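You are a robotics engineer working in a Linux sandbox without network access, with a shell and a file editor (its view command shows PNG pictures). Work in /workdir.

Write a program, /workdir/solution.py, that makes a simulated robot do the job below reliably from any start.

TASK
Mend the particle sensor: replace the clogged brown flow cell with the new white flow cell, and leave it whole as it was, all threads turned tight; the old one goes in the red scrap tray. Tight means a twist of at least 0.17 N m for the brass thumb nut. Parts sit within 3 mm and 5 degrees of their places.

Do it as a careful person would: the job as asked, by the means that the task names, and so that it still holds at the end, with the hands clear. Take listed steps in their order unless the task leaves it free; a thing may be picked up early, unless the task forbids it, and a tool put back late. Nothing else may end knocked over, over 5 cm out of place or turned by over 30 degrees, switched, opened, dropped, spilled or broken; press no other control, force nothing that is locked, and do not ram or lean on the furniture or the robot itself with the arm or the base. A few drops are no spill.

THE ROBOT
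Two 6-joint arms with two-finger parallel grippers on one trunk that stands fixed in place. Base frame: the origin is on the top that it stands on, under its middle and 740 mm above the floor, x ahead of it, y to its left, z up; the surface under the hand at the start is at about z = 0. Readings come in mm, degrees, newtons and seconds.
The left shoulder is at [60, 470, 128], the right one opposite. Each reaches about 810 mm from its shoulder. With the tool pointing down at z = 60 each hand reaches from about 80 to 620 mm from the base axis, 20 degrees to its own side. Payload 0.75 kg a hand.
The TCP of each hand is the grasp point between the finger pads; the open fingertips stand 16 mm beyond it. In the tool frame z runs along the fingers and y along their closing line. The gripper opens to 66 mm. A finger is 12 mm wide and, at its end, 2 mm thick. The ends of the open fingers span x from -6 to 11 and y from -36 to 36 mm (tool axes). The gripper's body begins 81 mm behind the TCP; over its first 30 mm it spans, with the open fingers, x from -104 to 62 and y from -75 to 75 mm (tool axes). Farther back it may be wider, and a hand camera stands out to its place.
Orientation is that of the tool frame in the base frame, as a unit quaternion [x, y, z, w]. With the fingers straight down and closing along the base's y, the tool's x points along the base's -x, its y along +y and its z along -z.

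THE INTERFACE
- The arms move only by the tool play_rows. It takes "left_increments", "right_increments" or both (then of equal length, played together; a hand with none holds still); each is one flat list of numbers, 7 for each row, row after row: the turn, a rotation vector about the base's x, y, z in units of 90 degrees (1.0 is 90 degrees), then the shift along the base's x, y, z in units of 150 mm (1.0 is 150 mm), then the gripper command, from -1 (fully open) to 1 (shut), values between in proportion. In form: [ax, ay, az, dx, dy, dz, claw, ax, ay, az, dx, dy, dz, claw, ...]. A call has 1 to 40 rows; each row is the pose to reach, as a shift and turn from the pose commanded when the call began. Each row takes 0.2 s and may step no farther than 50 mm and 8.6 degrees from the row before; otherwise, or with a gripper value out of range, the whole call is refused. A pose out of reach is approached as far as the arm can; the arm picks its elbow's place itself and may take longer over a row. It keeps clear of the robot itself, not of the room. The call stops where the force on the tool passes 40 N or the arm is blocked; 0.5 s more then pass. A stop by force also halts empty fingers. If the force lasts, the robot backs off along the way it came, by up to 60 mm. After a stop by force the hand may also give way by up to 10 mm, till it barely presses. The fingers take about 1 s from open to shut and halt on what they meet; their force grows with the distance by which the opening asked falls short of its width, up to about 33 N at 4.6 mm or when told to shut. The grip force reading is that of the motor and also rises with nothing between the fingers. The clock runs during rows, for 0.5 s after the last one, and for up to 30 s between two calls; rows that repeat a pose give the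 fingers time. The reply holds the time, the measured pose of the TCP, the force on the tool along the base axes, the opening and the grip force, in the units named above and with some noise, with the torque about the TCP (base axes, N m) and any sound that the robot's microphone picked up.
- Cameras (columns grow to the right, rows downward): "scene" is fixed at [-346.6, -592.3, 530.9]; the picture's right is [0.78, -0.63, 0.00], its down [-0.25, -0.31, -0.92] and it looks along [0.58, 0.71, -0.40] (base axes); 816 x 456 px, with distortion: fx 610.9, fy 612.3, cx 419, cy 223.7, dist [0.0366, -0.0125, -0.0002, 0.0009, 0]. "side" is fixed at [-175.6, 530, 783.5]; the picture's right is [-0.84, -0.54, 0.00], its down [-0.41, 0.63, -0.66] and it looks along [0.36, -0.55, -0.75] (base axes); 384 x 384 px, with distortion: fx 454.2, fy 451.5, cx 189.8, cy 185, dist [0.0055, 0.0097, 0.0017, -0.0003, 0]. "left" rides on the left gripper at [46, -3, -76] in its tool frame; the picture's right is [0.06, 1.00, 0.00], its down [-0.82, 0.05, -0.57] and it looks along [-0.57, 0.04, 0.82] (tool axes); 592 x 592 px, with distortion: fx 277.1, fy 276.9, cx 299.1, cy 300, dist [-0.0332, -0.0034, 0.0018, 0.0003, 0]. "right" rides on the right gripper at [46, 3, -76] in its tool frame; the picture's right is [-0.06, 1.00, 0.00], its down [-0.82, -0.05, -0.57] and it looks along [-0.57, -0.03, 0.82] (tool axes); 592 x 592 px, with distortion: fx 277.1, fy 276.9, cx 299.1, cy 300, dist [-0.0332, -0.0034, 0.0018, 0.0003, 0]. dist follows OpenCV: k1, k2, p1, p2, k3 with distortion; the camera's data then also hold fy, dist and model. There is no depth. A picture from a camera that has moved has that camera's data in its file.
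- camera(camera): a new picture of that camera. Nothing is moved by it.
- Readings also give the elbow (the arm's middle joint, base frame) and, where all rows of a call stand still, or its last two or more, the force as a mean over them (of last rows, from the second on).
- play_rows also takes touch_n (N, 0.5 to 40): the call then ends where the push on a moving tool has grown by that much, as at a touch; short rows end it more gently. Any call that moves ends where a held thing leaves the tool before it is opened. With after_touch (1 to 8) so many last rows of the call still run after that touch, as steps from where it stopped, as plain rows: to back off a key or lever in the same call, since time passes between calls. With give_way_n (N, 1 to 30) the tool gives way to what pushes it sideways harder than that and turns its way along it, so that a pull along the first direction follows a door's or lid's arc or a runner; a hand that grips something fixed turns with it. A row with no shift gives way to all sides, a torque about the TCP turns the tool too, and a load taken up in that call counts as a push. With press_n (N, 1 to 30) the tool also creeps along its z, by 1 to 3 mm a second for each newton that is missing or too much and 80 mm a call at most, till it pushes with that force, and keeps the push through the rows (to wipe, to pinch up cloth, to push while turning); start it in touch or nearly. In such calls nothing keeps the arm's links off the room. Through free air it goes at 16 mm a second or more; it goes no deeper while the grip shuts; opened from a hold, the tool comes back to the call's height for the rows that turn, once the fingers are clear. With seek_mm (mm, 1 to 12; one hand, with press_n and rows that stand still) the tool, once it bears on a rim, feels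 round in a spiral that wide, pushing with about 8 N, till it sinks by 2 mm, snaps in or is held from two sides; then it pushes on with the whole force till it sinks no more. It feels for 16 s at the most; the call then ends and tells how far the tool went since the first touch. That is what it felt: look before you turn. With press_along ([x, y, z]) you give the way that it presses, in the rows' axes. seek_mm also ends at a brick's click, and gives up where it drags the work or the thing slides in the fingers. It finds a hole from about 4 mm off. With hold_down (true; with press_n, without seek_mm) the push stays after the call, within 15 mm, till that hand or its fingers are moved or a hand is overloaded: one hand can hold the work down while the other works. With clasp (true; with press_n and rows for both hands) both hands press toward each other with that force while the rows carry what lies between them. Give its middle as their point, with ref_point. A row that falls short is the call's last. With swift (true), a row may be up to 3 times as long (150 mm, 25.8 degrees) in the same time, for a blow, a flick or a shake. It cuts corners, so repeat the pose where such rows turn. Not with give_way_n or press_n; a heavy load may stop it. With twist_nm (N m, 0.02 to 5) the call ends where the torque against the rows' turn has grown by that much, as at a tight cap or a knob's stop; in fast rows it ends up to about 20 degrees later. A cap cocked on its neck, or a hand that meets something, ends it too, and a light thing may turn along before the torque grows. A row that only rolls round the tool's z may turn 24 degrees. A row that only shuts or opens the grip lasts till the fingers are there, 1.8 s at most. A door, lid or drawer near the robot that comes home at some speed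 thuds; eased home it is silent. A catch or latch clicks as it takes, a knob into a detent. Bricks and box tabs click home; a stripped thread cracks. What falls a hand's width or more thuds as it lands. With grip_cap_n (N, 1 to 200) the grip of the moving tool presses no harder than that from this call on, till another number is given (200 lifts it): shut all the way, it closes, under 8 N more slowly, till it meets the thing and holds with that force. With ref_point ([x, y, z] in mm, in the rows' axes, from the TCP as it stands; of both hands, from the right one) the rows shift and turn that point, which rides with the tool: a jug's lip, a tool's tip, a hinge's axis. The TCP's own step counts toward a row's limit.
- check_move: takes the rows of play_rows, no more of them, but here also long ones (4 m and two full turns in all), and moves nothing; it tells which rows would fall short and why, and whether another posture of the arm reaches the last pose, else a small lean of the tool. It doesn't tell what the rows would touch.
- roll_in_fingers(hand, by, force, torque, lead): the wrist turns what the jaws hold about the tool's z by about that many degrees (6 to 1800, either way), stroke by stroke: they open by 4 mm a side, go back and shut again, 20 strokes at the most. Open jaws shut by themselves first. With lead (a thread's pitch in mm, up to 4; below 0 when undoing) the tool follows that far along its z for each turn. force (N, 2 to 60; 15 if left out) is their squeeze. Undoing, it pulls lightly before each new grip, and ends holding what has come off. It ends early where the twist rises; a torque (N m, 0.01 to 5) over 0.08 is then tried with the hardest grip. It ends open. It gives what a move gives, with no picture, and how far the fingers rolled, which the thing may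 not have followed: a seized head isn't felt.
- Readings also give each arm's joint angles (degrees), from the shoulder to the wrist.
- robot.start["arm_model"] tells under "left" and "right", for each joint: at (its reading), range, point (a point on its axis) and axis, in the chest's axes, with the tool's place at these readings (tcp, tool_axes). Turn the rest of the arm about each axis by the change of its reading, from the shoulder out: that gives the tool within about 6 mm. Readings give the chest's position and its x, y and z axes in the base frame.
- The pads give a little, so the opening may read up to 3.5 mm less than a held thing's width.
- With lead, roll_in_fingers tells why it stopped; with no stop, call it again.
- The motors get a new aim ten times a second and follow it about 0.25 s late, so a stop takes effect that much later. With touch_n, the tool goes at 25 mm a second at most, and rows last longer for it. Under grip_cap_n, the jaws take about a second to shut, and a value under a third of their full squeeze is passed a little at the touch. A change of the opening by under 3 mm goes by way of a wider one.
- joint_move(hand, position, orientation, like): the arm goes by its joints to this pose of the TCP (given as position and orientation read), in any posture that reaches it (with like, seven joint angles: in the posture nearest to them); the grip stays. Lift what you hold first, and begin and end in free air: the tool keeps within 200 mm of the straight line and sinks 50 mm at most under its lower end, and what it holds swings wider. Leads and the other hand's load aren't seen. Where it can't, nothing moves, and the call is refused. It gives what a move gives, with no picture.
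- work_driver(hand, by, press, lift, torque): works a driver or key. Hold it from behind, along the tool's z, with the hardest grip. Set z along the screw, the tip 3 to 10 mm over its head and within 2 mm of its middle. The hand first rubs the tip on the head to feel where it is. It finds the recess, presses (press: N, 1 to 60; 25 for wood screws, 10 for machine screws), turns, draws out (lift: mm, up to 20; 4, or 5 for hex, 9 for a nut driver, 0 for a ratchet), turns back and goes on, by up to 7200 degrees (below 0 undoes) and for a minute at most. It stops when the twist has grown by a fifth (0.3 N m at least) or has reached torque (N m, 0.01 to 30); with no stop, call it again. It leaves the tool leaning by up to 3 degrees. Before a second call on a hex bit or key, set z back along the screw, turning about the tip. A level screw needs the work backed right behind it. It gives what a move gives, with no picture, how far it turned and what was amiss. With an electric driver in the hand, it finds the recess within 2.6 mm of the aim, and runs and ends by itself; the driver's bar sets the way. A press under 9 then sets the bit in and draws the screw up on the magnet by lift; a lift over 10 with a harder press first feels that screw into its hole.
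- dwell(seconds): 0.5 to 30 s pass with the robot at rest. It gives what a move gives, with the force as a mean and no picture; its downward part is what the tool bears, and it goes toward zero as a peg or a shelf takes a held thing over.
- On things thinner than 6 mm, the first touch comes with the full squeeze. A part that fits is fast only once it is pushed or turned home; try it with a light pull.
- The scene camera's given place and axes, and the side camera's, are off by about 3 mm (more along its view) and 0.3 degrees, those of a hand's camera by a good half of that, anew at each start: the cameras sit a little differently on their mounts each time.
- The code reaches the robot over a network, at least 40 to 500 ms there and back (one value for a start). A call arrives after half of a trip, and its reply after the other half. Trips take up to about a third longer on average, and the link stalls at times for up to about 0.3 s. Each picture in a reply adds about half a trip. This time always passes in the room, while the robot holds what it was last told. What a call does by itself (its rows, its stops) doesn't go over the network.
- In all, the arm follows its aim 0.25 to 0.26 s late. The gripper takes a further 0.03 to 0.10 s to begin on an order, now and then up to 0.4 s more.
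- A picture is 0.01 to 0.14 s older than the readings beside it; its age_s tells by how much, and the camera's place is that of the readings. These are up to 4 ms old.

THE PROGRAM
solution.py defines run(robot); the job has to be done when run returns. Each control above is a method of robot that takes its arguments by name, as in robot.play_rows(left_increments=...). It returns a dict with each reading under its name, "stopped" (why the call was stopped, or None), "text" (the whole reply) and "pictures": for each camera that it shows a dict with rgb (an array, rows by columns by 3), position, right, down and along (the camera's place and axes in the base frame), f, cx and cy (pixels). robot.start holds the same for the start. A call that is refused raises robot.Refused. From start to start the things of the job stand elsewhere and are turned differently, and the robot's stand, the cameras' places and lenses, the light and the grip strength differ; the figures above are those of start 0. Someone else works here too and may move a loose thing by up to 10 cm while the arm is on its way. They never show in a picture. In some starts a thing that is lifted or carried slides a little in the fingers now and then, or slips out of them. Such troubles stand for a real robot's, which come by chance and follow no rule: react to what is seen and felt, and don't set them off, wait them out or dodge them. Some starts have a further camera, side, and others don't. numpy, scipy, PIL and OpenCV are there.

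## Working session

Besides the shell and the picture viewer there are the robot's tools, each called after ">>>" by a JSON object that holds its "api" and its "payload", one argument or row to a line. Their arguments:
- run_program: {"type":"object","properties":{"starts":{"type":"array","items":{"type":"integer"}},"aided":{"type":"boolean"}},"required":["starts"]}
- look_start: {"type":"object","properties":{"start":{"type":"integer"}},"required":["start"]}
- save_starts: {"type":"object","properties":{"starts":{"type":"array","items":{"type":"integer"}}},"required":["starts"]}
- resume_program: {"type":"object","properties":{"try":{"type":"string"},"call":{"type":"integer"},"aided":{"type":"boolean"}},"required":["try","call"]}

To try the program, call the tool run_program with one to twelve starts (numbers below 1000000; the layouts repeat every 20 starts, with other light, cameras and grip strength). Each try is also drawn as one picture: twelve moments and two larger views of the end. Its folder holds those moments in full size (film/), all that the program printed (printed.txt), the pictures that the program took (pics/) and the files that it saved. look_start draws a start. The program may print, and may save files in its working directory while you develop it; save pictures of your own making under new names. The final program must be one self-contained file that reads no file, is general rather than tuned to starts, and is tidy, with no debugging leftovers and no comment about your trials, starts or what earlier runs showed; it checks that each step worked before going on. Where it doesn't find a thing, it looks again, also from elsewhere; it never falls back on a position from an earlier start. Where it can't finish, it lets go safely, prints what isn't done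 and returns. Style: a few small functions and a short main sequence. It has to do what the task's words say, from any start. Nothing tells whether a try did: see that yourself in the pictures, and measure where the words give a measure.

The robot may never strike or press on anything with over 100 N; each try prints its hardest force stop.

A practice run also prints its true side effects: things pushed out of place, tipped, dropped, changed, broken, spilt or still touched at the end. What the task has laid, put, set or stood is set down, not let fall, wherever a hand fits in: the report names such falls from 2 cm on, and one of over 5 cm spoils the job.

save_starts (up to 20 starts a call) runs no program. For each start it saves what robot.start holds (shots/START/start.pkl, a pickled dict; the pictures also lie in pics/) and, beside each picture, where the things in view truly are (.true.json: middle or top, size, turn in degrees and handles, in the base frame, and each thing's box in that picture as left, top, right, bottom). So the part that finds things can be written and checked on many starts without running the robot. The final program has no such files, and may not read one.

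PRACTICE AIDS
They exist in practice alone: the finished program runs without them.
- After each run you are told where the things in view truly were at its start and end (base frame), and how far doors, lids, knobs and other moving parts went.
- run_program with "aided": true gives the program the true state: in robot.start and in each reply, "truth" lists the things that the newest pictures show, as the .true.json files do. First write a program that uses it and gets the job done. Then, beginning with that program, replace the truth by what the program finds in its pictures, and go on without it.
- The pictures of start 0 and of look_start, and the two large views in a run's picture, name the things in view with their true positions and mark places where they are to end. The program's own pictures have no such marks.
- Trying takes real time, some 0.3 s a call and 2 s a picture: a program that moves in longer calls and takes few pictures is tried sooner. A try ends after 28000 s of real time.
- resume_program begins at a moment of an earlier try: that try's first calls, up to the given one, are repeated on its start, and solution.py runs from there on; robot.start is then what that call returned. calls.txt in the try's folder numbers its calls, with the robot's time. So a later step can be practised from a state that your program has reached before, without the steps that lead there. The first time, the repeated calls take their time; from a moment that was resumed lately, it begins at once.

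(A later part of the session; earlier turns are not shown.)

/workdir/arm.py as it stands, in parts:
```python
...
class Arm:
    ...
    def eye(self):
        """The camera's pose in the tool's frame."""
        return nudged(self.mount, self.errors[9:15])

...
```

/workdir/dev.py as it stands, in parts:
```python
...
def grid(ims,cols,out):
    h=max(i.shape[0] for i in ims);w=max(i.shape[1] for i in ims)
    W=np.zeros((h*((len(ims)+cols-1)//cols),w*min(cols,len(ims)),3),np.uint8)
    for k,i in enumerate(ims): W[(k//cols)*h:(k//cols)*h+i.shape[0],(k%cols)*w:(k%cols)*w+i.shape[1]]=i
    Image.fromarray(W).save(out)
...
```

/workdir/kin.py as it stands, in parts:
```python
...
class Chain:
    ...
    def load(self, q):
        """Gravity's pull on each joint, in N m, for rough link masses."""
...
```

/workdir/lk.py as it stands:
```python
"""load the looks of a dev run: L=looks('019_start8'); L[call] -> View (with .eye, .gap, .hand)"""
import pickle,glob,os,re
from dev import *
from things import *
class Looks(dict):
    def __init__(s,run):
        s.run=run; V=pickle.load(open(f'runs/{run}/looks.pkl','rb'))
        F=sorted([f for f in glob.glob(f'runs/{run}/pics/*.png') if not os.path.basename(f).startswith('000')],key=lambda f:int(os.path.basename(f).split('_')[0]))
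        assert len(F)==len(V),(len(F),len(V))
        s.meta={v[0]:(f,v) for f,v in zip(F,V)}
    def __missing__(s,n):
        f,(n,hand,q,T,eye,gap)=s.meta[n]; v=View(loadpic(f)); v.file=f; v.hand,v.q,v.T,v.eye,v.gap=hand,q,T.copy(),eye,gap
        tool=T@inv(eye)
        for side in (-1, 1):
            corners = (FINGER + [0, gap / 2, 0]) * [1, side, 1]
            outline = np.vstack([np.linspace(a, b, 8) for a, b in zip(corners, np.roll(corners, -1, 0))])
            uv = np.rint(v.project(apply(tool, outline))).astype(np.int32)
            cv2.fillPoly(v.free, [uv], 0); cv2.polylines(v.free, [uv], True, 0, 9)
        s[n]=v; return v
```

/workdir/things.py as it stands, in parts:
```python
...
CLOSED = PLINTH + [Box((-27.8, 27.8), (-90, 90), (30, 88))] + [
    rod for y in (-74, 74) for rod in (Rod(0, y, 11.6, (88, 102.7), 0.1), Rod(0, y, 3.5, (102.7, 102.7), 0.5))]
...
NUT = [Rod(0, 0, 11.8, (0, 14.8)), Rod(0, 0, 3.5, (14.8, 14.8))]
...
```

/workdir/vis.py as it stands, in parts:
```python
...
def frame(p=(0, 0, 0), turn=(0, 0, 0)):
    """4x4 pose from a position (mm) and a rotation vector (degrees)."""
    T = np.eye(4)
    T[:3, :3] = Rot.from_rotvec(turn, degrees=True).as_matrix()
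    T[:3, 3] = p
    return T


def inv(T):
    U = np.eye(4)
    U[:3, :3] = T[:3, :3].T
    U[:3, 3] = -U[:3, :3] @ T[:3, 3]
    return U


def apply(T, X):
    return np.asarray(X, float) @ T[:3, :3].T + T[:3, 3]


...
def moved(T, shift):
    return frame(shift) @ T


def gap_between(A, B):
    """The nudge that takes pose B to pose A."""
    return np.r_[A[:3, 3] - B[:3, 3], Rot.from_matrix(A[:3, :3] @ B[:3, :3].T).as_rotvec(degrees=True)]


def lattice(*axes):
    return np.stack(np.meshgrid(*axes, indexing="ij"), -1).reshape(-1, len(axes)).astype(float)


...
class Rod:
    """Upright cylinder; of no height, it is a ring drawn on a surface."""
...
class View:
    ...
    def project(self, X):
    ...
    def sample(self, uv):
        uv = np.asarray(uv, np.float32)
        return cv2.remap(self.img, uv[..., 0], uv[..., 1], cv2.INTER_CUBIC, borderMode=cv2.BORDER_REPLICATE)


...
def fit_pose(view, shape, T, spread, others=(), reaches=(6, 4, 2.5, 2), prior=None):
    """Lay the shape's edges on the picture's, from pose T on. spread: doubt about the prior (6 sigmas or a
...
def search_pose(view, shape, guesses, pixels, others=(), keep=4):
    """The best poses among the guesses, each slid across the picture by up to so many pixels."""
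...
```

View /workdir/v/m.png

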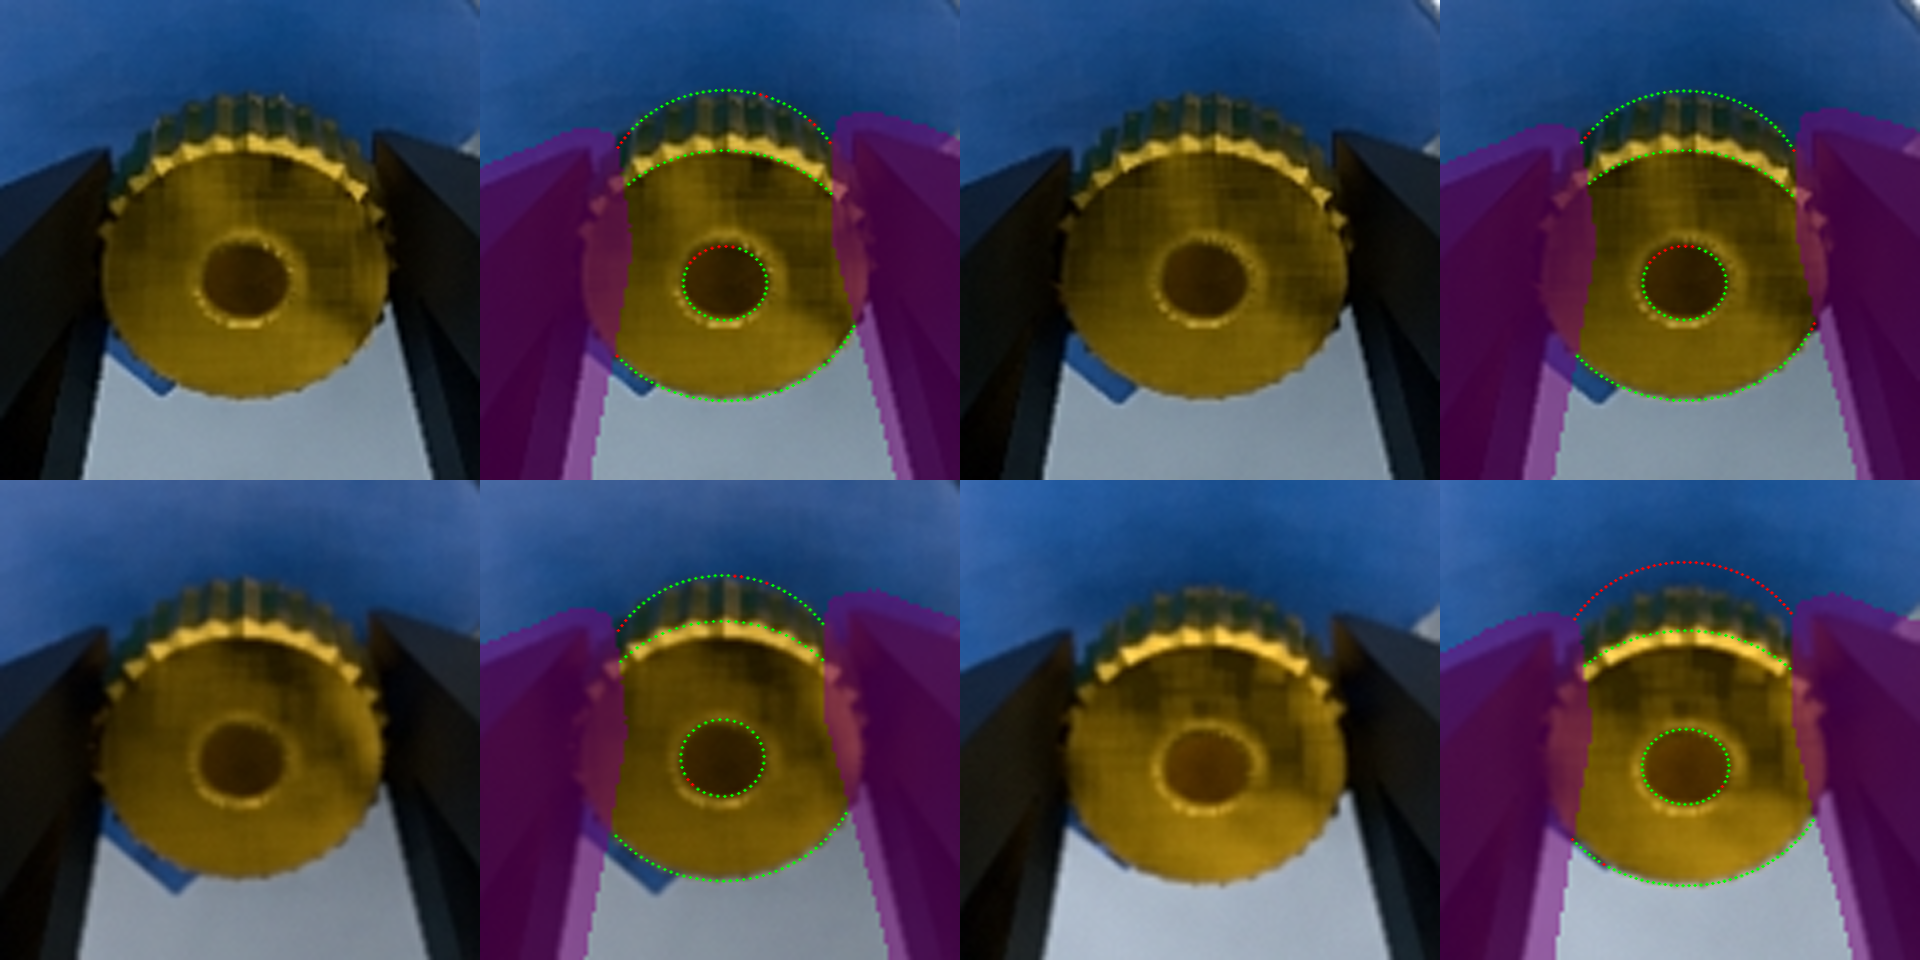

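```bash
cd /workdir && sed -n 1,302p runs/019_start0/log.txt | grep -v -E "sight:|regrip|recognise" | cut -c1-150 | sed 's/ T\[[^ ]* *[^ ]* T\[.*//' | awk 'NR<=48 || /move|plan|lower|!!|seek|regard|check|comes|TROUBLE|0\.40/' | cut -c1-150
```

```text
   2     6 go: L tool[150. 260. 250.]y-70 off [0.2 -1.4 -0.3 0.2 0. -0.3] 
   4    10 go: L tool[150. 260. 250.]y-20 off [-0.7 0.3 -0.5 0.2 0.2 -0.1] 
   6    14 go: L tool[170. 350. 250.]y-60 off [0.6 0.2 -0.4 -0.2 -0.3 0.2] 
   9    20 go: R tool[150. -260. 250.]y70 off [-0. -0.3 0.6 -0.1 -0.1 0.1] 
  11    24 go: R tool[150. -260. 250.]y20 off [-0.8 -0.3 0.2 -0. 0.3 -0. ] 
  13    29 go: R tool[170. -350. 250.]y60 off [0.1 -0.2 -0.6 -0. 0. -0.2] 
  14    29 sighted: L [192.1 -10.2 4. -1. -0.5 0.3]
  14    29 spot_sensor: True [189.2 -3.9 -0. -0. -0. 0.3]
  15    35 go: L tool[0. 120. 200.]y-90 off [-0.2 -0.5 -0.9 0.1 0. 0. ] 
  16    35 sighted: L [-1.1 -0.8 -1.9 -0. -0.1 -0.1]
  17    40 go: L tool[40. 70. 160.]y-135 off [1.7 0. -1.5 0.2 -0.2 0.2] 
  18    40 sighted: L [-0.5 1.5 -0.3 -0. -0.1 0. ]
  19    45 go: L tool[0. 60. 150.]y-90 off [-1. -0.1 3. -0.5 -0. -0.1] 
  20    45 sighted: L [0.3 0.3 -0.3 0.2 0. 0. ]
  21    50 go: L tool[-40. 70. 160.]y-45 off [-0. 0.2 1.1 -0.1 -0. 0.2] 
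  22    50 sighted: L [0.1 -0.2 -0.6 0. 0. 0.1]
  23    54 go: L tool[-45. 40. 150.]y-0 off [-0.1 0.8 0.1 0.2 0. 0.1] 
  24    54 sighted: L [0.7 -0.2 -0.1 -0.1 -0.2 -0. ]
  25    60 go: L tool[-60. 170. 150.]y-70 off [0.3 -1.3 -0.3 -0.1 -0.1 0.2] 
  26    60 sighted: L [0.2 0.6 0.4 0. 0.1 0. ]
  26    60 calibrate: [-0.1 -0. -0.2 0.1 1.8 -0.2 -0. 0.1 -0. 1.8 0.6 0.6 0. -0. -0. 187.7 -0.5 -0. 0. -0. 0.1]
  26    60 spot_sensor: False [0. 0. 0. 0. 0. 0.]
  26    60 spot_sensor: False [0. 0. 0. 0. 0. 0.]
  26    60 sighted: R [202.4 -8.3 -15.6 -0.9 -2.6 1.3]
  26    60 spot_sensor: True [191.4 0.7 -0. 0. -0. 0.9]
  27    74 go: L tool[-59.4 168.1 150. ]y-70 off [-0.7 0.7 0.1 -0.1 -0. -0. ] 
  28    77 go: L tool[-17.2 350.5 250. ]y-60 off [1.1 0.1 -0.7 -0. 0.1 -0.1] 
  29    80 go: R tool[0. -120. 200.]y90 off [0.6 -0.3 -0.9 -0. -0.3 -0.1] 
  30    80 sighted: R [3.3 6.5 -0.6 0.1 -1.9 0.7]
  31    85 go: R tool[40. -70. 160.]y135 off [0.3 0.8 -0.7 0. 0. 0.3] 
  32    85 sighted: R [-0.4 0.1 0.2 0.1 -0.1 0. ]
  33    90 go: R tool[0. -60. 150.]y90 off [-0.4 -0.5 1.9 0.1 -0.1 0. ] 
  34    90 sighted: R [0.1 0.2 -0.1 -0.2 0. -0. ]
  35    94 go: R tool[-40. -70. 160.]y45 off [0.8 0.9 -0.1 0.1 0. -0. ] 
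  36    94 sighted: R [0.3 -0.3 -0.4 0.1 0.1 -0. ]
  37    99 go: R tool[-45. -40. 150.]y-0 off [-0.4 1. -0.4 -0. -0.2 0. ] 
  38    99 sighted: R [0.7 0.4 -0.2 0. -0.2 -0. ]
  39   105 go: R tool[-60. -170. 150.]y70 off [-0.8 0.5 -0.2 0.1 0.1 -0.1] 
  40   105 sighted: R [0.2 -0.7 -0.9 -0.1 0. -0.1]
  40   105 calibrate: [-0.2 0.1 -1.3 3.2 1.4 0.5 -0. 0.2 -0. 1.3 -0.2 -0.5 -0.1 -0.1 0. 184.8 5.9 -0. -0. -0. 0.7]
  40   105 find  scrap 
  40   105  detect: True scrap [-55. 232.5 0. 0. 0. 20. ] T[-56, 231]z0y26t0
  40   105 find  white 
  40   105  detect: True white [-6.2 -207.5 -1.6 0.  0. 110.3] T[-6, -207]z0y110t0
  40   105 survey: [99.8 -121.9 0.  0.  0. -5. ] [-55. 232.5 0. 0. 0. 20. ] [-6.2 -207.5 -1.6 0.  0. 110.3]
  40   105 move thumb free_spots set_down cpu 33.04
  40   105  plan: (R tool[0. 0. 19.5]y90 lean0 [-127.9 -194.4 0.  0.  0. -0.1])
  43   119  go: R tool[0. -74. 157.5]y90 off [0. -1. -0.1 -0.1 -0. 0.1] 
  44   119  check: True thumb [0.1 -74.4 88. 0.7 0.7 0. ] 0.85
  46   122  check: True thumb [0.1 -73.9 87.7 1.5 1.7 0. ] 0.80
  78   203   comes_off: True tool[0.8 -72.7 116.9]y-124 [0.4 2.1 -3.2]
  82   207  regard: [-0. 0.1 -2.7 0.1 -0.2 0. ] [1.8 -72.4 115.7 0.1 -0.2 146.1] [85.5 84.3 88.1 74.6] 23.80
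  85   219   regard: [-2. -0.1 1.5 -0. -6.8 -0. ] [-126.2 -190.2 36.6 6.6 0. -0.2] [80.3 80.5 85.3 80.3] 23.80
  94   234   !!  stopped in row 4 (right hand): the force on the tool passed its limit at 41 N (the readings are from after the
  94   234   lower: True [-127.5 -192.1 -3.9 0.7 -0.1 -0. ] [0.1 -0.2 2. ]
  98   239    check: True thumb [-127.7 -194.5 -3.4 0.  0. -0. ] 0.91
  98   239 move thumb free_spots set_down cpu 37.40
  98   239  plan: (L tool[0. 0. 19.5]y-45 lean0 [82.5 180.4 0. 0. 0. 89.9])
 104   253  check: True thumb [0.4 73.7 86. 0.2 0.3 -0. ] 0.89
 107   257  check: True thumb [0.2 74.2 87.9 -0.8 -0.3 0. ] 0.81
 137   336   comes_off: True tool[0.5 74.6 115.7]y93 [-0.1 -2.7 -2.3]
 141   340  regard: [0.7 -0.7 -3.2 0. -0. 0. ] [0.5 74.1 114. 0.1 0.4 137.4] [80.6 81.6 81. 78. ] 23.40
 144   347   regard: [-2.9 -0.4 2. 0. -2.7 0. ] [84.3 184.8 34.9 -0. -3. 89.8] [76.6 76.1 90.3 76.5] 23.20
 151   359   lower: True [83.5 180.2 -3.3 -0.3 0. 89.8] [-0.7 0.6 13.4]
 155   364    check: True thumb [81.9 178.3 -3.1 0. 0. 89.8] 0.89
 155   364 move hood free_spots set_down cpu 42.62
 155   364  plan: (L tool[0. 0. 47.]y-90 lean0 [-187.4 195.7 0.  0.  0. -0. ])
 161   380  check: True hood [-0. 0. 30. 0. -0. -0.1] 0.98 T[0, 0]z30y0t0
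 163   383  check: True hood [0.1 -0.3 29.9 -0. 0. -0.1] 0.98 T[0, 0]z30y0t0
 170   394  regard: [0.7 -0.6 0.1 0.1 0.1 -0.4] [-0. -0.6 48.4 -0. -0. -0.1] [100. 100. 100. 100.] 55.10 T[0, 0]z48y0t0
 174   404   regard: [1.1 -0.6 0.1 -0. 0.1 -0.5] [-187.4 195. 40.9 -0.1 -0.1 0.3] [98.3 98.3 98.3 98.3] 55.10 T[-188, 195]z41y0t0
 180   415   lower: True [-186.4 193.8 -0.2 -0.4 0.2 -0.3] [0.3 4.3 18.2] T[-186, 194]z0y0t0
 184   420    check: True hood [-185.8 193.9 -0.4 0.  0. -0.2] 0.98 T[-186, 194]z0y0t0
 184   420 move keeper free_spots set_down cpu 48.26
 184   420  plan: (L tool[0. 0. 19.5]y-90 lean0 [67.7 285.2 0. 0. 0. -0.1])
 189   430  check: True keeper [0.1 -0.5 66.7 -0.5 0.1 -0.1] 0.98 T[0, 0]z68y0t0
 191   433  check: True keeper [0. -0.5 66.8 -0.4 0.1 -0.1] 0.92 T[0, 0]z68y0t0
 197   443  regard: [0.6 -0.6 -0.8 -0. -0.4 -0.1] [0.7 -0.7 88.6 -0.7 -0.1 -0. ] [91.4 91.4 91.4 91.6] 27.30 T[0, 0]z89y0t0
 201   452   regard: [0.9 -0.6 -1.7 0.1 0.4 -0. ] [68.3 285.2 40.9 0.6 0.1 0.2] [80.7 80.7 99.3 80.5] 27.30 T[67, 285]z40y0t0
 207   463   lower: True [68.2 283.2 0.1 -0.3 -0.4 -0.1] [-3.9 4.4 24.2] T[67, 283]z0y0t0
 211   468    check: True keeper [68.6 282. -1.6 0. 0. -0.2] 0.98 T[67, 283]z0y0t0
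 211   468 move brown in_tray scrap cpu 52.47
 211   468  plan: (L tool[0. 0. 50.]y-90 lean0 [-55. 232.5 4. 0. 0. 20. ])
 217   481  check: True brown [-0.3 -0.6 18.3 -0. 0.2 0.2] 0.58 T[0, 0]z18y0t0
 219   484  check: True brown [-0.3 0. 18.3 -0.4 0.4 0.2] 0.61 T[0, 0]z18y0t0
 227   497  regard: [0.7 -0.6 -0. -0.2 -0.6 0. ] [-0.7 -0.5 42.7 -0.8 -0.2 -0.2] [51.3 30.5 37.8 37.1] 18.90 T[-1, 0]z43y0t1
 230   504   plan: (L tool[0. 0. 50.]y-90 lean0 [-64.1 232.8 4. 0. 0. -0. ])
 232   507    regard: [0.8 -0.6 1.3 -0. 0.8 -0. ] [-62.3 233.7 43.3 1.3 0.3 19.9] [89.2 76.6 89.7 78.6] 18.80 T[-63, 233]z42y20t2
 238   518    lower: True [-63.7 230.9 4.4 -0.4 -0. 20. ] [0.4 1.2 16.3] T[-64, 231]z4y20t0
 242   522     check: True brown [-63.2 230.5 4.8 0. 0. 19.8] 0.50 T[-64, 231]z4y20t0
 242   522 move white at_seat insert cpu 57.90
 242   522  plan: (R tool[0. 0. 50.]y-90 lean0 [0. 0. 18. 0. 0. 180.])
 249   535  check: True white [-5.1 -206. -0.2 0.  0. 110.3] 0.53 T[-6, -207]z0y110t0
 251   538  check: True white [-5. -205.9 0.  0.  0. 111.2] 0.46 T[-6, -207]z0y110t0
 256   546  regard: [-0.7 0.1 -0.7 -0.2 -1.1 0.2] [-4.8 -205.9 13.8 -0.4 -1.2 111. ] [90.2 90.2 90.7 87.6] 19.00 T[-7, -207]z13y110t0
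 260   556   regard: [-0.8 0.1 -1.3 -0.1 -0.7 0.1] [-1.4 -3.2 46.4 -0.1 -1.2 -179.7] [79.7 81. 79.7 81.7] 19.00 T[-1, -2]z45y179t1
 262   559   regard: [-0.5 0.1 -0.8 -0.1 -1.3 0.1] [1.3 0.1 38.9 0.1 -1. 180. ] [69.1 69.1 72. 73.9] 19.00 T[1, 0]z38y179t1
 269   573   go: R tool[0.1 -0.6 85.7]y90 off [-0.7 -1.2 -1.2 -0.2 0.1 -0.1] 0.40
 276   584   lower: True [-0.4 0.8 19.2 -0.2 0.2 -179.8] [-0.2 1.3 8.9] T[0, 0]z18y180t1
 280   588    check: True white [-0.5 -0.6 18.5 -0.2 0.2 -179.9] 0.77 T[0, 0]z18y180t0
 280   588 move keeper at_seat insert cpu 63.21
 280   588  plan: (L tool[0. 0. 19.5]y-90 lean0 [0. 0. 68. 0. 0. 0.])
 287   603  check: True keeper [68.4 281.6 -1.6 0. 0. -0.2] 0.99 T[67, 283]z0y0t0
 289   606  check: True keeper [68.6 281.5 -1.5 0. 0. -0.1] 0.98 T[67, 283]z0y0t0
 296   617  regard: [0.6 -0.5 -1.2 -0. -0.9 0.1] [68.2 282.1 10.4 -0.8 0.1 -0.2] [88.4 88.2 88.7 88. ] 27.50 T[67, 283]z11y0t0
 300   627   regard: [0.7 -0.5 -1.8 -0.1 -0.4 0. ] [0.8 0.6 90.9 1. 0. 0.2] [87.8 87.8 87.6 87.9] 27.50 T[1, 1]z90y0t1
 302   630   regard: [0.7 -0.5 -1.7 -0.1 -0.4 0. ] [1.5 -1.3 87.1 -0.4 -0.2 -0.4] [89.4 89.4 89.7 89.7] 27.50 T[1, -1]z88y0t0
 303   633   go: L tool[0.5 -0.7 100.2]y-90 off [-0.2 -0. -0.3 -0.1 0.1 0.1] 0.40
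 310   643   lower: True [-0. -0.4 67.3 -0.4 -0. 0.1] [0.9 0.5 14.3] T[0, -1]z68y0t0
 314   648    check: True keeper [0.4 -1. 66.7 -0.6 0. -0. ] 0.96 T[0, 0]z68y0t0
 314   648 move hood at_seat insert cpu 68.97
 314   648  plan: (L tool[0. 0. 47.]y-90 lean0 [0. 0. 30. 0. 0. 0.])
 320   660  check: True hood [-185.7 193.1 -1.3 0.  0. -0.2] 0.96 T[-186, 194]z0y0t0
 323   664  check: True hood [-185.8 193.5 -0.5 0.  0. -0.2] 1.00 T[-186, 194]z0y0t0
 329   674  regard: [-0.1 -0.5 -0.2 0.1 0.1 -0. ] [-184.9 194.7 9.1 0.1 -0. -0.3] [97.4 97.1 97.7 75.1] 55.40 T[-185, 195]z9y0t0
 333   684   regard: [-0.3 -0.6 6.5 0. 0.8 0.1] [0.1 -1.8 47.1 0.9 -0. -0.1] [8.4 100. 100. 100. ] 55.40 T[0, -2]z46y0t1
 335   686   regard: [-0.3 -0.6 6.5 0.1 0.8 0.1] [0.6 -0.7 46.3 0.1 0. -0.2] [100. 100. 100. 100.] 55.40 T[0, -1]z46y0t0
 341   698   go: L tool[0.6 0.4 98. ]y-90 off [-0.1 0.4 0.9 0. 0.1 -0.1] 0.40
 348   708   lower: True [0.2 -0.9 29.7 -0.7 0. -0.1] [0.9 -2. 14.2] T[1, -1]z30y0t0
 352   713    check: True hood [0.5 -0.7 29.8 -0. 0.1 -0.1] 0.98 T[1, -1]z30y0t0
```

```bash
cd /workdir && cat > t11.py <<'E'
from lk import *
import re
def calls(run,pat):
    return [(int(l.split()[0]),l) for l in open(f'runs/{run}/log.txt') if re.search(pat,l)]
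V=[];Ts=[]
for s in (0,3,4,8):
    run=f'019_start{s}'; L=Looks(run)
    for k,(n,l) in enumerate(calls(run,r'check: True thumb \[[^\]]* 8[5-9]\.')[:4]):
        v=L[n]; y=-74 if k<2 else 74
        sh=CLOSED[:3]
        T,share,cov=fit_pose(v,sh,np.eye(4),(3,3,3,1,1,1),[(NUT,frame((0,y,88)))],(5,3,2,2)); v.T=inv(T)@v.T
        print(s,n,round(share,2),gap_between(T,np.eye(4)),v.T[:3,3])
        v.free[:]=1; V.append(v); Ts.append(frame((0,y,88)))
pickle.dump((V,Ts),open('v/nutviews.pkl','wb'))
# top-down rectified pictures in the plane of the top face
ims=[]
for v,T in list(zip(V,Ts))[1::2]:
    g=lattice(np.arange(-20,20,.1),np.arange(-20,20,.1),[15]); uv=v.project(apply(T,g)).reshape(400,400,2)
    im=np.sqrt(np.clip(v.sample(uv),0,255)*255).astype(np.uint8).copy()
    for r in (3,3.5,4,11,12,13):
        for a in np.radians(np.arange(0,360,15)): cv2.circle(im,(int(round(200+10*r*np.cos(a))),int(round(200+10*r*np.sin(a)))),1,(255,0,255) if r in(12,3.5) else (255,255,255),-1)
    ims.append(im)
grid(ims,4,'v/m.png')
E
python3 t11.py
```

```text
0 44 0.94 [ 0.06  0.1   0.07 -0.04 -0.01  0.01] [  -1.98 -123.25  233.  ]
0 46 0.94 [ 0.44  0.42 -0.02 -0.01 -0.04 -0.03] [  -2.   -123.18  206.67]
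0 104 0.98 [-0.15 -0.19 -0.47  0.1   0.16  0.05] [-36.4  105.73 232.4 ]
0 107 0.97 [-0.02 -0.22 -0.54  0.11  0.22  0.04] [-34.78 106.05 205.03]
3 44 0.92 [-0.12  0.08  0.17 -0.03  0.12  0.01] [  -0.16 -121.28  233.19]
3 46 0.92 [ 0.24 -0.22 -0.04 -0.06  0.06 -0.02] [  -1.08 -117.41  204.75]
3 113 1.0 [-0.24 -0.36 -0.14 -0.01  0.13  0.08] [ -1.95  27.23 233.17]
3 116 1.0 [0.34 0.15 0.01 0.17 0.12 0.04] [ -0.81  30.27 206.8 ]
4 44 0.93 [-0.03  0.03  0.31 -0.06  0.02 -0.02] [  -2.11 -119.48  232.97]
4 46 0.94 [-0.    0.3   0.22 -0.05 -0.02 -0.04] [   0.85 -120.87  206.08]
4 105 0.95 [-0.02 -2.29  0.28 -0.12  0.07 -0.05] [ -2.76 122.66 234.44]
4 107 0.95 [-0.25 -0.91  0.15 -0.11  0.05 -0.04] [ -0.99 120.58 206.96]
8 44 0.93 [-0.09 -0.01 -0.   -0.05  0.05  0.  ] [  -3.23 -122.4   231.58]
8 46 0.95 [ 0.28  0.06  0.26 -0.02 -0.   -0.04] [  -1.96 -122.75  206.04]
8 103 0.97 [-0.27  0.05  0.25  0.09  0.01 -0.03] [ -1.74 116.94 234.72]
8 105 0.95 [-0.16  0.11  0.28  0.05 -0.02 -0.03] [ -0.45 118.62 207.25]
```

View /workdir/v/m.png

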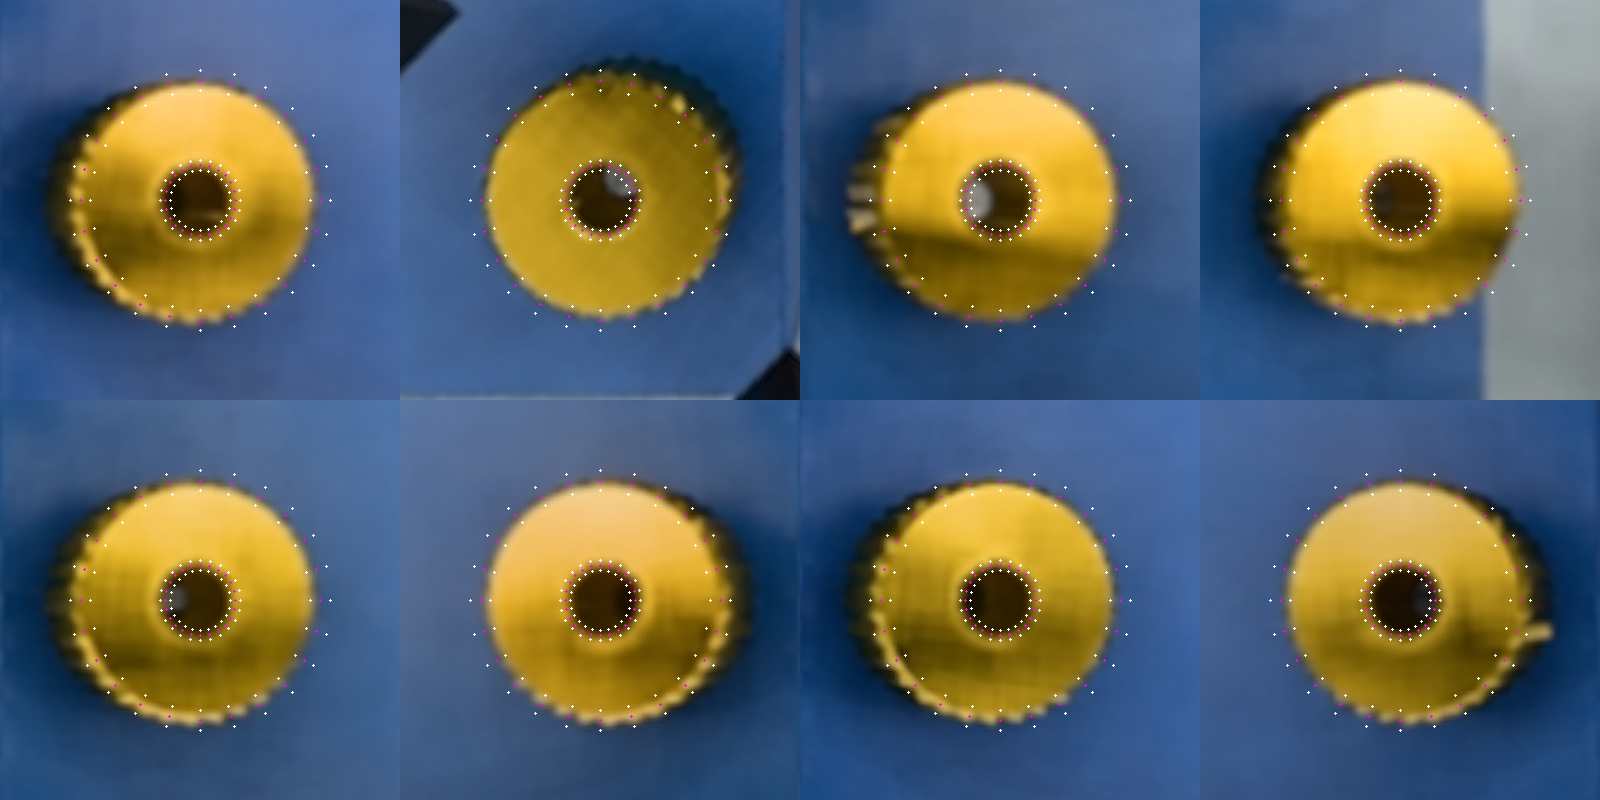

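```bash
cd /workdir && for s in 0 3 4 8; do echo == $s; awk '{if ($0 ~ /0\.40 *$/) {printf "%d calls ", $1-p; sub(/^ *[0-9]+ +[0-9]+ +/,""); printf "%s", $0; f=1} else if (f) {sub(/^ *[0-9]+ +[0-9]+ +/,""); sub(/T\[.*/,""); print " -> " $0; f=0} else p=$1}' runs/019_start$s/log.txt | sed 's/go: //; s/0.40//' | cut -c1-170 | head -14; done; grep -A32 "move white" runs/019_start3/log.txt | grep -v -E "sight|recog" | cut -c1-170 | tail -16
```

```text
== 0
7 calls R tool[0.1 -0.6 85.7]y90 off [-0.7 -1.2 -1.2 -0.2 0.1 -0.1]  -> lower: True [-0.4 0.8 19.2 -0.2 0.2 -179.8] [-0.2 1.3 8.9] 
1 calls L tool[0.5 -0.7 100.2]y-90 off [-0.2 -0. -0.3 -0.1 0.1 0.1]  -> lower: True [-0. -0.4 67.3 -0.4 -0. 0.1] [0.9 0.5 14.3] 
6 calls L tool[0.6 0.4 98. ]y-90 off [-0.1 0.4 0.9 0. 0.1 -0.1]  -> lower: True [0.2 -0.9 29.7 -0.7 0. -0.1] [0.9 -2. 14.2] 
7 calls R tool[-0.5 -74.8 117.6]y-132 off [-0.5 0.5 0.2 0.1 0.1 0.2]  -> lower: True [0.3 -71.4 94.7 -0.1 -1.1 138.6] [-0.9 -1.6 8.4] 
7 calls R tool[-1. -75.6 114.4]y-132 off [2.1 0.9 0.5 0.4 -0.1 -0.3]  -> lower: True [3. -71.9 98.6 -0. -1. 138.3] [-1. -2. 13.2] 
7 calls R tool[-2.2 -77. 115.3]y-132 off [0.4 0. 1. 0.2 -0.2 0.1]  -> lower: True [-1.3 -74.2 94.6 -0.2 -0.6 138.6] [-3. -4.6 15.1] 
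6 calls L tool[-0.7 72.6 118. ]y85 off [0.3 0.2 0.2 -0.2 -0. 0.1]  -> lower: False [-0.3 73.2 91.3 -0.4 0.6 129.4] [0.1 1. 13. ] 
6 calls L tool[-0.4 74.8 116.2]y85 off [-0.1 0. 0.9 -0.2 -0.1 -0.1]  -> lower: True [0.9 74.9 92.6 -0.5 0.4 129.3] [0.5 2.3 13.9] 
== 3
7 calls R tool[1.2 0.3 84.3]y90 off [0.5 -0.5 0.1 -0.1 -0.1 -0. ]  -> lower: True [1.1 -0.3 36.2 -0.8 -0.5 179.8] [0.7 3.9 14.4] 
2 calls R tool[1.2 0.3 84.2]y90 off [-0.4 0.4 -0.5 -0.1 0. -0. ]  -> lower: True [-0.3 1. 35.5 0.2 0.1 -180. ] [-0.6 1.4 11. ] 
6 calls R tool[1.2 0.2 84.4]y90 off [0.4 -0.1 -0.1 0.2 -0.3 0. ]  -> lower: True [-0.8 -0.6 20.3 0.3 -0. -179.9] [-1. -1.3 12.7] 
7 calls R tool[1.2 0.2 84.5]y90 off [-0.2 -0.3 -0.3 -0.1 0. -0. ]  -> lower: True [-0.8 0. 20.2 0.1 0.1 -179.9] [-1.2 0.8 13.3] 
7 calls R tool[0.9 0. 85.1]y90 off [2. 0.5 0.9 0.3 -0.1 0.1]  -> lower: True [3.1 2.4 34.8 0.7 1.4 -179.6] [-2.2 -1.9 14.9] 
6 calls R tool[0.9 -0.1 85.2]y90 off [0. -0.1 -0.7 0. 0. 0.2]  -> lower: True [-0.7 0.2 18.9 0.1 0.4 -179.9] [-1.6 -0.3 10.6] 
7 calls R tool[0.7 -0. 101.1]y90 off [0.2 0.3 0.3 0.1 0. -0. ]  -> lower: True [-0.7 1. 67.5 0.4 -0.1 -0.1] [-2. -2.9 17.5] 
7 calls R tool[0.8 -0.5 90.9]y90 off [0.6 -0.3 0.2 0.1 -0. 0.1]  -> lower: True [-0.5 0.3 30. 0.3 0.2 -0. ] [-2.4 -1.3 15.4] 
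1 calls R tool[0.6 -72.9 118.1]y-148 off [-0. -0. 0.2 0.1 -0.1 0.1]  -> lower: True [0.9 -74.2 96.7 0.2 -0.6 32.4] [-0.2 -0.8 14.8] 
7 calls R tool[-0.2 -73.3 116.3]y-148 off [0.8 -0.2 -0.1 0. -0.1 -0. ]  -> lower: True [1.1 -73.6 98.2 0.1 -0.4 32.5] [-0.8 -1.1 14.1] 
7 calls R tool[-0.4 -73.5 116.1]y-148 off [0.6 -0.1 -0.4 -0. -0.1 -0.1]  -> lower: True [1. -73.8 98.1 0.2 -0.2 32.4] [0.5 0.7 15.1] 
7 calls R tool[-0.2 -73.5 116.3]y-148 off [0.7 -0. 0.3 0. -0.1 0. ]  -> lower: True [1.1 -73.6 97.8 0.4 -0.4 32.4] [-1. -1.4 14.3] 
7 calls R tool[-0.2 -73.6 119.4]y-147 off [-0.2 0.4 0.8 0.1 -0.2 0.3]  -> lower: True [0.5 -73.6 94.2 0.2 -0.5 32.7] [-0.6 -0.1 12.5] 
5 calls R tool[1.1 -72.7 118.3]y-147 off [0.3 -0.3 0.6 0. -0.2 0.1]  -> lower: True [-0.1 -74.7 97.2 0.3 -0.1 -57.4] [-2.7 -3.6 13.2] 
== 4
7 calls R tool[0.7 1.1 86.4]y90 off [-0. -0.4 0.7 -0.2 -0. -0.1]  -> lower: True [0.2 0.5 32.5 0.3 -0.1 0.3] [-0.8 -2.4 16. ] 
4 calls R tool[0.6 1.2 100.9]y90 off [0.2 -0.2 0.6 0. -0.1 0.1]  -> lower: True [0.3 0.5 67.5 0.2 -0.1 0.1] [-0.2 -4.5 15. ] 
7 calls L tool[-0.7 1.4 91.9]y-90 off [0.7 -0.5 0.6 -0.2 -0.1 0.4]  -> lower: True [0.3 -3.5 29.6 -1. -0. 0.2] [0.8 -0.7 11.3] 
7 calls R tool[-0.6 -74.3 116.9]y-126 off [-0.5 0.2 1.1 0.2 0.1 0. ]  -> lower: True [0.5 -72.3 94.4 0.5 0.5 -125.9] [0.1 -2.2 13.4] 
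1 calls R tool[-0.6 -74.5 116.6]y-126 off [0.2 -0.2 -0. -0.1 -0.1 -0.1]  -> lower: True [-0.2 -75.2 92.7 -0.1 -0.2 -126. ] [-2.7 -8.1 21.2] 
4 calls L tool[0.4 74. 117.3]y79 off [0.2 0.2 0.7 0. -0.1 0.1]  -> lower: False [-0.6 74.7 90.5 0. 0.1 169. ] [-2. 3.8 14.6] 
== 8
7 calls R tool[-0.2 -1.1 87.2]y90 off [0.4 0.3 1.4 0.1 -0.2 0. ]  -> lower: True [0.6 1.6 17.6 0.2 -0.1 -0.1] [0.4 -1. 13.4] 
7 calls L tool[0.4 -1. 101.7]y-90 off [0.4 -0.3 0.7 -0.2 -0.1 -0. ]  -> lower: True [-0.2 0.1 66.7 -0.5 -0. 0. ] [-0.5 1.7 15.5] 
3 calls R tool[-0.2 -1.9 91.5]y90 off [-0.3 0.1 -0.2 0.2 -0. 0. ]  -> lower: True [-0.2 2. 29.9 0.4 -0. -0. ] [0.3 0.6 12.3] 
5 calls R tool[0.4 -74.2 118.7]y-131 off [0.1 0.4 -0.7 0.1 0. 0. ]  -> lower: True [0.2 -73.7 93. 0. -0.3 139.2] [-0.8 -0.9 10.5] 
3 calls R tool[0.8 -74.2 118.2]y-131 off [-0.4 -0.3 0.9 -0.1 0. -0.1]  -> lower: False [0.7 -71.8 92.1 0. -1.2 139. ] [0.2 1.3 11.6] 
7 calls R tool[0.9 -74.2 118.5]y-131 off [-0.1 -0.6 0.7 -0.1 0.2 0. ]  -> lower: True [0.8 -72.7 92.7 0.1 -0.5 139.1] [0.1 -2.9 13.3] 
1 calls R tool[0.9 -74.3 118. ]y-131 off [0.1 0. -0.8 -0.1 0.1 0.1]  -> lower: True [0.7 -73. 93.4 -0.1 -0.2 139. ] [-0.9 0. 12.4] 
7 calls R tool[-1.5 -77. 129.8]y-131 off [1.2 0.1 1.6 0.2 -0.3 -0.2]  -> lower: True [3.6 -70.7 93.7 -0.5 -1.7 139. ] [0.8 1.4 12.2] 
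7 calls R tool[0.9 -74.2 118.3]y-131 off [-0.4 -0.7 -2.1 -0.3 0.1 -0.1]  -> lower: True [0.4 -73.2 93.3 0.2 -0.7 139. ] [-0.1 -2.7 9.7] 
 272   582  go: R tool[-195.2 -18.6 49.2]y-18 off [-0.7 -0.1 0.8 -0.1 -0. 0.1] 1
 275   587  draw: tool[-195.6 -18.8 62.1]y-17 [-0.1 -0.4 -3.2]
 276   587  regard: [1. 0.6 -1.5 -0. -0.5 -0. ] [-194.8 -18.2 14.1 -0.6 -0.4 72.7] [84.4 86.2 76. 75.7] 19.00 T[-195, -18]z12y252t0
 276   587  insert  R white [0. 0. 18. 0. 0. 180.]
 277   590   go: R tool[-195.1 -18.7 164. ]y-17 off [-1. -1.7 -1.5 -0.5 0.1 -0. ] 
 278   597   go: R tool[0.6 0.4 164. ]y90 off [-0.5 1.8 -2. 0. 0.1 0. ] 
 279   599   go: R tool[0.6 0.4 96.3]y90 off [-0.1 1.2 -1.8 0.2 0. -0.2] 
 280   599   regard: [1.3 1.1 -2.1 0. -0.7 0. ] [0.4 1.8 47.3 -0.1 -0.7 179.8] [86.5 86.5 62.1 75.7] 19.00 T[1, 2]z44y-1t1
 281   602   go: R tool[1.1 0.5 87.6]y90 off [-1.1 -0.7 -2. -0.2 0.2 0.1] 1.50
 282   602   regard: [1.1 1.2 -1.9 0.1 -0.7 0. ] [-0.2 -0.4 38.1 -0.2 -0.3 -179.9] [83.4 83.4 46.8 79.9] 19.00 T[0, 0]z35y0t1
 289   616   go: R tool[1.2 0.3 84.3]y90 off [0.5 -0.5 0.1 -0.1 -0.1 -0. ] 0.40
 291   619   lower: True [1.1 -0.3 36.2 -0.8 -0.5 179.8] [0.7 3.9 14.4] T[2, 0]z34y-1t1
 293   629   !!  stopped in row 2 (right hand): it sank and bears again, or is held from two sides; the commanded pose is now t
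 293   629   seek: [-1.2 -0.4 20.6 -1.9 -2.4 179.6] [0. 0.8 5.4] T[-1, 0]z18y-1t2
 297   635   draw: tool[0.1 -1. 94. ]y89 [-2.2 -2.8 -2.8]
 298   635   regard: [1.2 1.2 -2.1 0. -0.7 0.1] [1.1 0.6 46.5 -2.1 -3. 179.4] [89.2 37.7 89.2 73. ] 19.00 T[1, 0]z43y-1t2
```

```bash
cd /workdir && grep -A4 '!!' runs/019_start0/log.txt | cut -c1-260 | grep -v sight | head -7; echo; grep -A3 '!!' runs/019_start4/log.txt | cut -c1-200 | grep -v sight; echo; grep -A8 '!!' runs/019_start3/log.txt | cut -c1-160 | grep -E '!!|go:|draw|seek' | head -30; grep -E "comes_off|tighten|regrip" runs/019_start4/log.txt | tail -22 | cut -c1-120
```

```text
  94   234   !!  stopped in row 4 (right hand): the force on the tool passed its limit at 41 N (the readings are from after the
  94   234   lower: True [-127.5 -192.1 -3.9 0.7 -0.1 -0. ] [0.1 -0.2 2. ] T[0, 74]z88y0t0 T[-128, -196]z0y0t0
  94   234   let_go  R thumb [-127.5 -192.1 -3.9 0.  0. -0. ]
  97   239    go: R tool[-127.8 -193.6 62.6]y90 off [0. 3. 2.7 0.8 -0.1 -0.2] 
  98   239    recognise: thumb [-127.7 -194.5 -3.4 0.  0. -0. ] 0.91
--
 447   911    !!  stopped in row 11 (right hand): the torque grew by the amount asked; the commanded pose is now the measured on

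 280   590   !!  stopped in row 2 (right hand): it sank and bears again, or is held from two sides; the commanded pose is now t
 280   590   seek: [0.3 1. 18.1 1.7 -0.4 0.3] [0.8 2.1 6.4] T[0, 1]z18y180t1
 280   590   let_go  R white [0. 0. 18. 0. 0. 0.]
 283   595    go: R tool[0.9 1.5 113.7]y90 off [0.8 3.4 6.5 1.1 -0.4 -0.1] 
--
 460   948    !!  stopped in row 24 (right hand): the torque grew by the amount asked; the commanded pose is now the measured on
 463   951    tighten: 0.27 0.03 46.90 0.32
 464   952   let_go  R thumb [0. -74. 88. 0. 0. 0.]
 467   957    go: R tool[0.4 -74.2 154.7]y29 off [0.2 2. 5.6 1.1 -0.3 2. ] 
--
 530  1094    !!  stopped in row 26 (left hand): the torque grew by the amount asked; the commanded pose is now the measured one
 536  1101    tighten: 0.30 0.04 68.68 0.36
 537  1102   let_go  L thumb [0. 74. 88. 0. 0. 0.]
 540  1107    go: L tool[0.2 73. 155.6]y-147 off [-0.2 -3.6 9.1 -1.5 0.1 1.8] 

 293   629   !!  stopped in row 2 (right hand): it sank and bears again, or is held from two sides; the commanded pose is now t
 293   629   seek: [-1.2 -0.4 20.6 -1.9 -2.4 179.6] [0. 0.8 5.4] T[-1, 0]z18y-1t2
 297   635   draw: tool[0.1 -1. 94. ]y89 [-2.2 -2.8 -2.8]
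 301   642   go: R tool[1.2 0.4 87.6]y90 off [0.5 0.7 1.7 0.3 -0.2 -0.2] 1.50
 308   659   !!  stopped in row 2 (right hand): it sank and bears again, or is held from two sides; the commanded pose is now t
 308   659   seek: [-1. -0.1 20.5 1.2 1.8 -179.9] [2.1 5.5 3.4] T[0, 0]z18y0t1
 312   666   draw: tool[1.6 1.8 100.5]y90 [0.5 1.9 -3.6]
 315   671   go: R tool[1.2 0.5 87.3]y90 off [-0.8 -0.2 -0.4 0.1 0.1 -0.1] 1.50
 750  1620    !!  stopped in row 24 (right hand): the torque grew by the amount asked; the commanded pose is now the measured on
 772  1647    go: R tool[-1. -75.3 153.8]y-25 off [1.3 1.1 6.9 0.3 -0.9 1.2] 
 123   292   regrip: 990.00 tool[-0.8 73.5 109.9]y117 24.10
 127   302   regrip: 1320.00 tool[-0.8 73.3 110.4]y117 23.80
 131   313   regrip: 1650.00 tool[-0.7 73.2 110.4]y117 23.90
 135   324   regrip: 1980.00 tool[-0.8 73.3 110.8]y117 23.70
 137   329   comes_off: True tool[-0.4 72.9 115. ]y87 [0.1 -1.2 -3.6]
 388   794    comes_off: True tool[2.6 -72.8 117.6]y-85 [-0.7 1. -4. ]
 433   878    comes_off: False tool[-0.5 -75.5 107.3]y-85 [1.4 1.6 -3.7]
 438   888    regrip: 1876.93 tool[0.5 -73.5 112.3]y-118 23.10
 442   898    regrip: 1547.72 tool[0.5 -73.8 112. ]y-118 23.40
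 446   909    regrip: 1217.88 tool[0.3 -74.3 112. ]y-118 23.30
 450   919    regrip: 888.39 tool[-0. -74.6 111.6]y-118 23.30
 454   929    regrip: 558.78 tool[-0.1 -74.4 111.5]y-118 23.40
 459   942    regrip: 229.69 tool[0.3 -74.2 108.4]y-118 23.30
 463   951    tighten: 0.27 0.03 46.90 0.32
 501  1020    comes_off: False tool[-1. 75.5 110.7]y118 [-1. 4.3 -5.2]
 507  1032    regrip: 1874.81 tool[-0.1 74.2 112.6]y87 24.00
 511  1042    regrip: 1544.76 tool[-0.3 74.2 112.6]y87 23.60
 515  1053    regrip: 1215.08 tool[-0.3 73.3 112.5]y87 23.60
 519  1064    regrip: 885.22 tool[-0.3 74.1 112.4]y87 23.70
 525  1078    regrip: 556.04 tool[-0.1 74.1 109.2]y87 23.60
 529  1088    regrip: 226.28 tool[-0.2 73.7 109.5]y87 23.90
 536  1101    tighten: 0.30 0.04 68.68 0.36
```

```bash
cd /workdir && cat > t12.py <<'E'
from lk import *
import re
def calls(run,pat):
    return [(int(l.split()[0]),l) for l in open(f'runs/{run}/log.txt') if re.search(pat,l)]
V,Ts=pickle.load(open('v/nutviews.pkl','rb'))
H=[];Hs=[]
for s in (0,3,4,8):
    run=f'019_start{s}'; L=Looks(run)
    for n,l in calls(run,r'regard.* 23\.\d0 .*z(9[89]|1[01]\d)y'):
        m=re.search(r'T\[(-?\d+), (-?\d+)\]z(9[89]|1[01]\d)y(-?\d+)t(\d+)',l)
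        if int(m[5])>1: continue
        v=L[n]; T,share,cov=fit_pose(v,CLOSED[:3],np.eye(4),(3,3,3,1,1,1),[],(5,3,2,2)); v.T=inv(T)@v.T; v.free[:]=1
        H.append(v); Hs.append(frame([int(m[i]) for i in (1,2,3)]))
print(len(H))
hole=Rod(0,0,3.5,(15,15))
models={'old':NUT,'two':[Rod(0,0,12.1,(1,14)),Rod(0,0,11.4,(15,15)),hole],'two2':[Rod(0,0,12.2,(.7,14)),Rod(0,0,11.3,(15,15)),hole],'outer':[Rod(0,0,12.1,(1,14)),hole],'hole':[hole]}
for k,m in models.items():
    for name,VV,TT in (('seat',V,Ts),('held',H,Hs)):
        out=[]
        for v,T in zip(VV,TT):
            los=apply(T,(0,0,15))-v.T[:3,3]; los/=np.linalg.norm(los)
            G=search_pose(v,m,[moved(T,los*d) for d in (-3,0,3)],6)
            F,sh,_=max((fit_pose(v,m,g,(5,5,5,.2,.2,.2),(),(4,3,2,2)) for g in G),key=lambda f:f[1])
            e=(F-T)[:3,3]; u=np.cross(los,np.cross(los,[0,0,1])); u/=np.linalg.norm(u)
            out.append((e@los,e@u,e@np.cross(los,u),sh))
        out=np.array(out); print(k,name,'mean',out.mean(0),'sd',out.std(0))
E
python3 t12.py
```

```text
26
old seat mean [ 1.45  0.3  -0.03  0.8 ] sd [1.42 0.24 0.24 0.05]
old held mean [ 1.96 -0.64 -0.63  0.68] sd [1.3  0.67 0.78 0.06]
two seat mean [0.49 0.23 0.01 0.75] sd [1.45 0.2  0.17 0.03]
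two held mean [-0.86 -0.51 -0.59  0.64] sd [1.57 0.61 0.71 0.05]
two2 seat mean [0.88 0.17 0.1  0.74] sd [2.52 0.24 0.17 0.03]
two2 held mean [-1.02 -0.49 -0.61  0.62] sd [1.57 0.61 0.72 0.04]
outer seat mean [ 2.62  0.17 -0.02  0.81] sd [1.37 0.24 0.31 0.06]
outer held mean [ 3.19 -0.99 -0.6   0.66] sd [1.38 0.64 0.78 0.06]
hole seat mean [-5.04  0.34  0.05  0.99] sd [2.13 0.21 0.1  0.03]
hole held mean [-4.2  -0.2  -0.6   0.99] sd [1.41 0.63 0.68 0.02]
```

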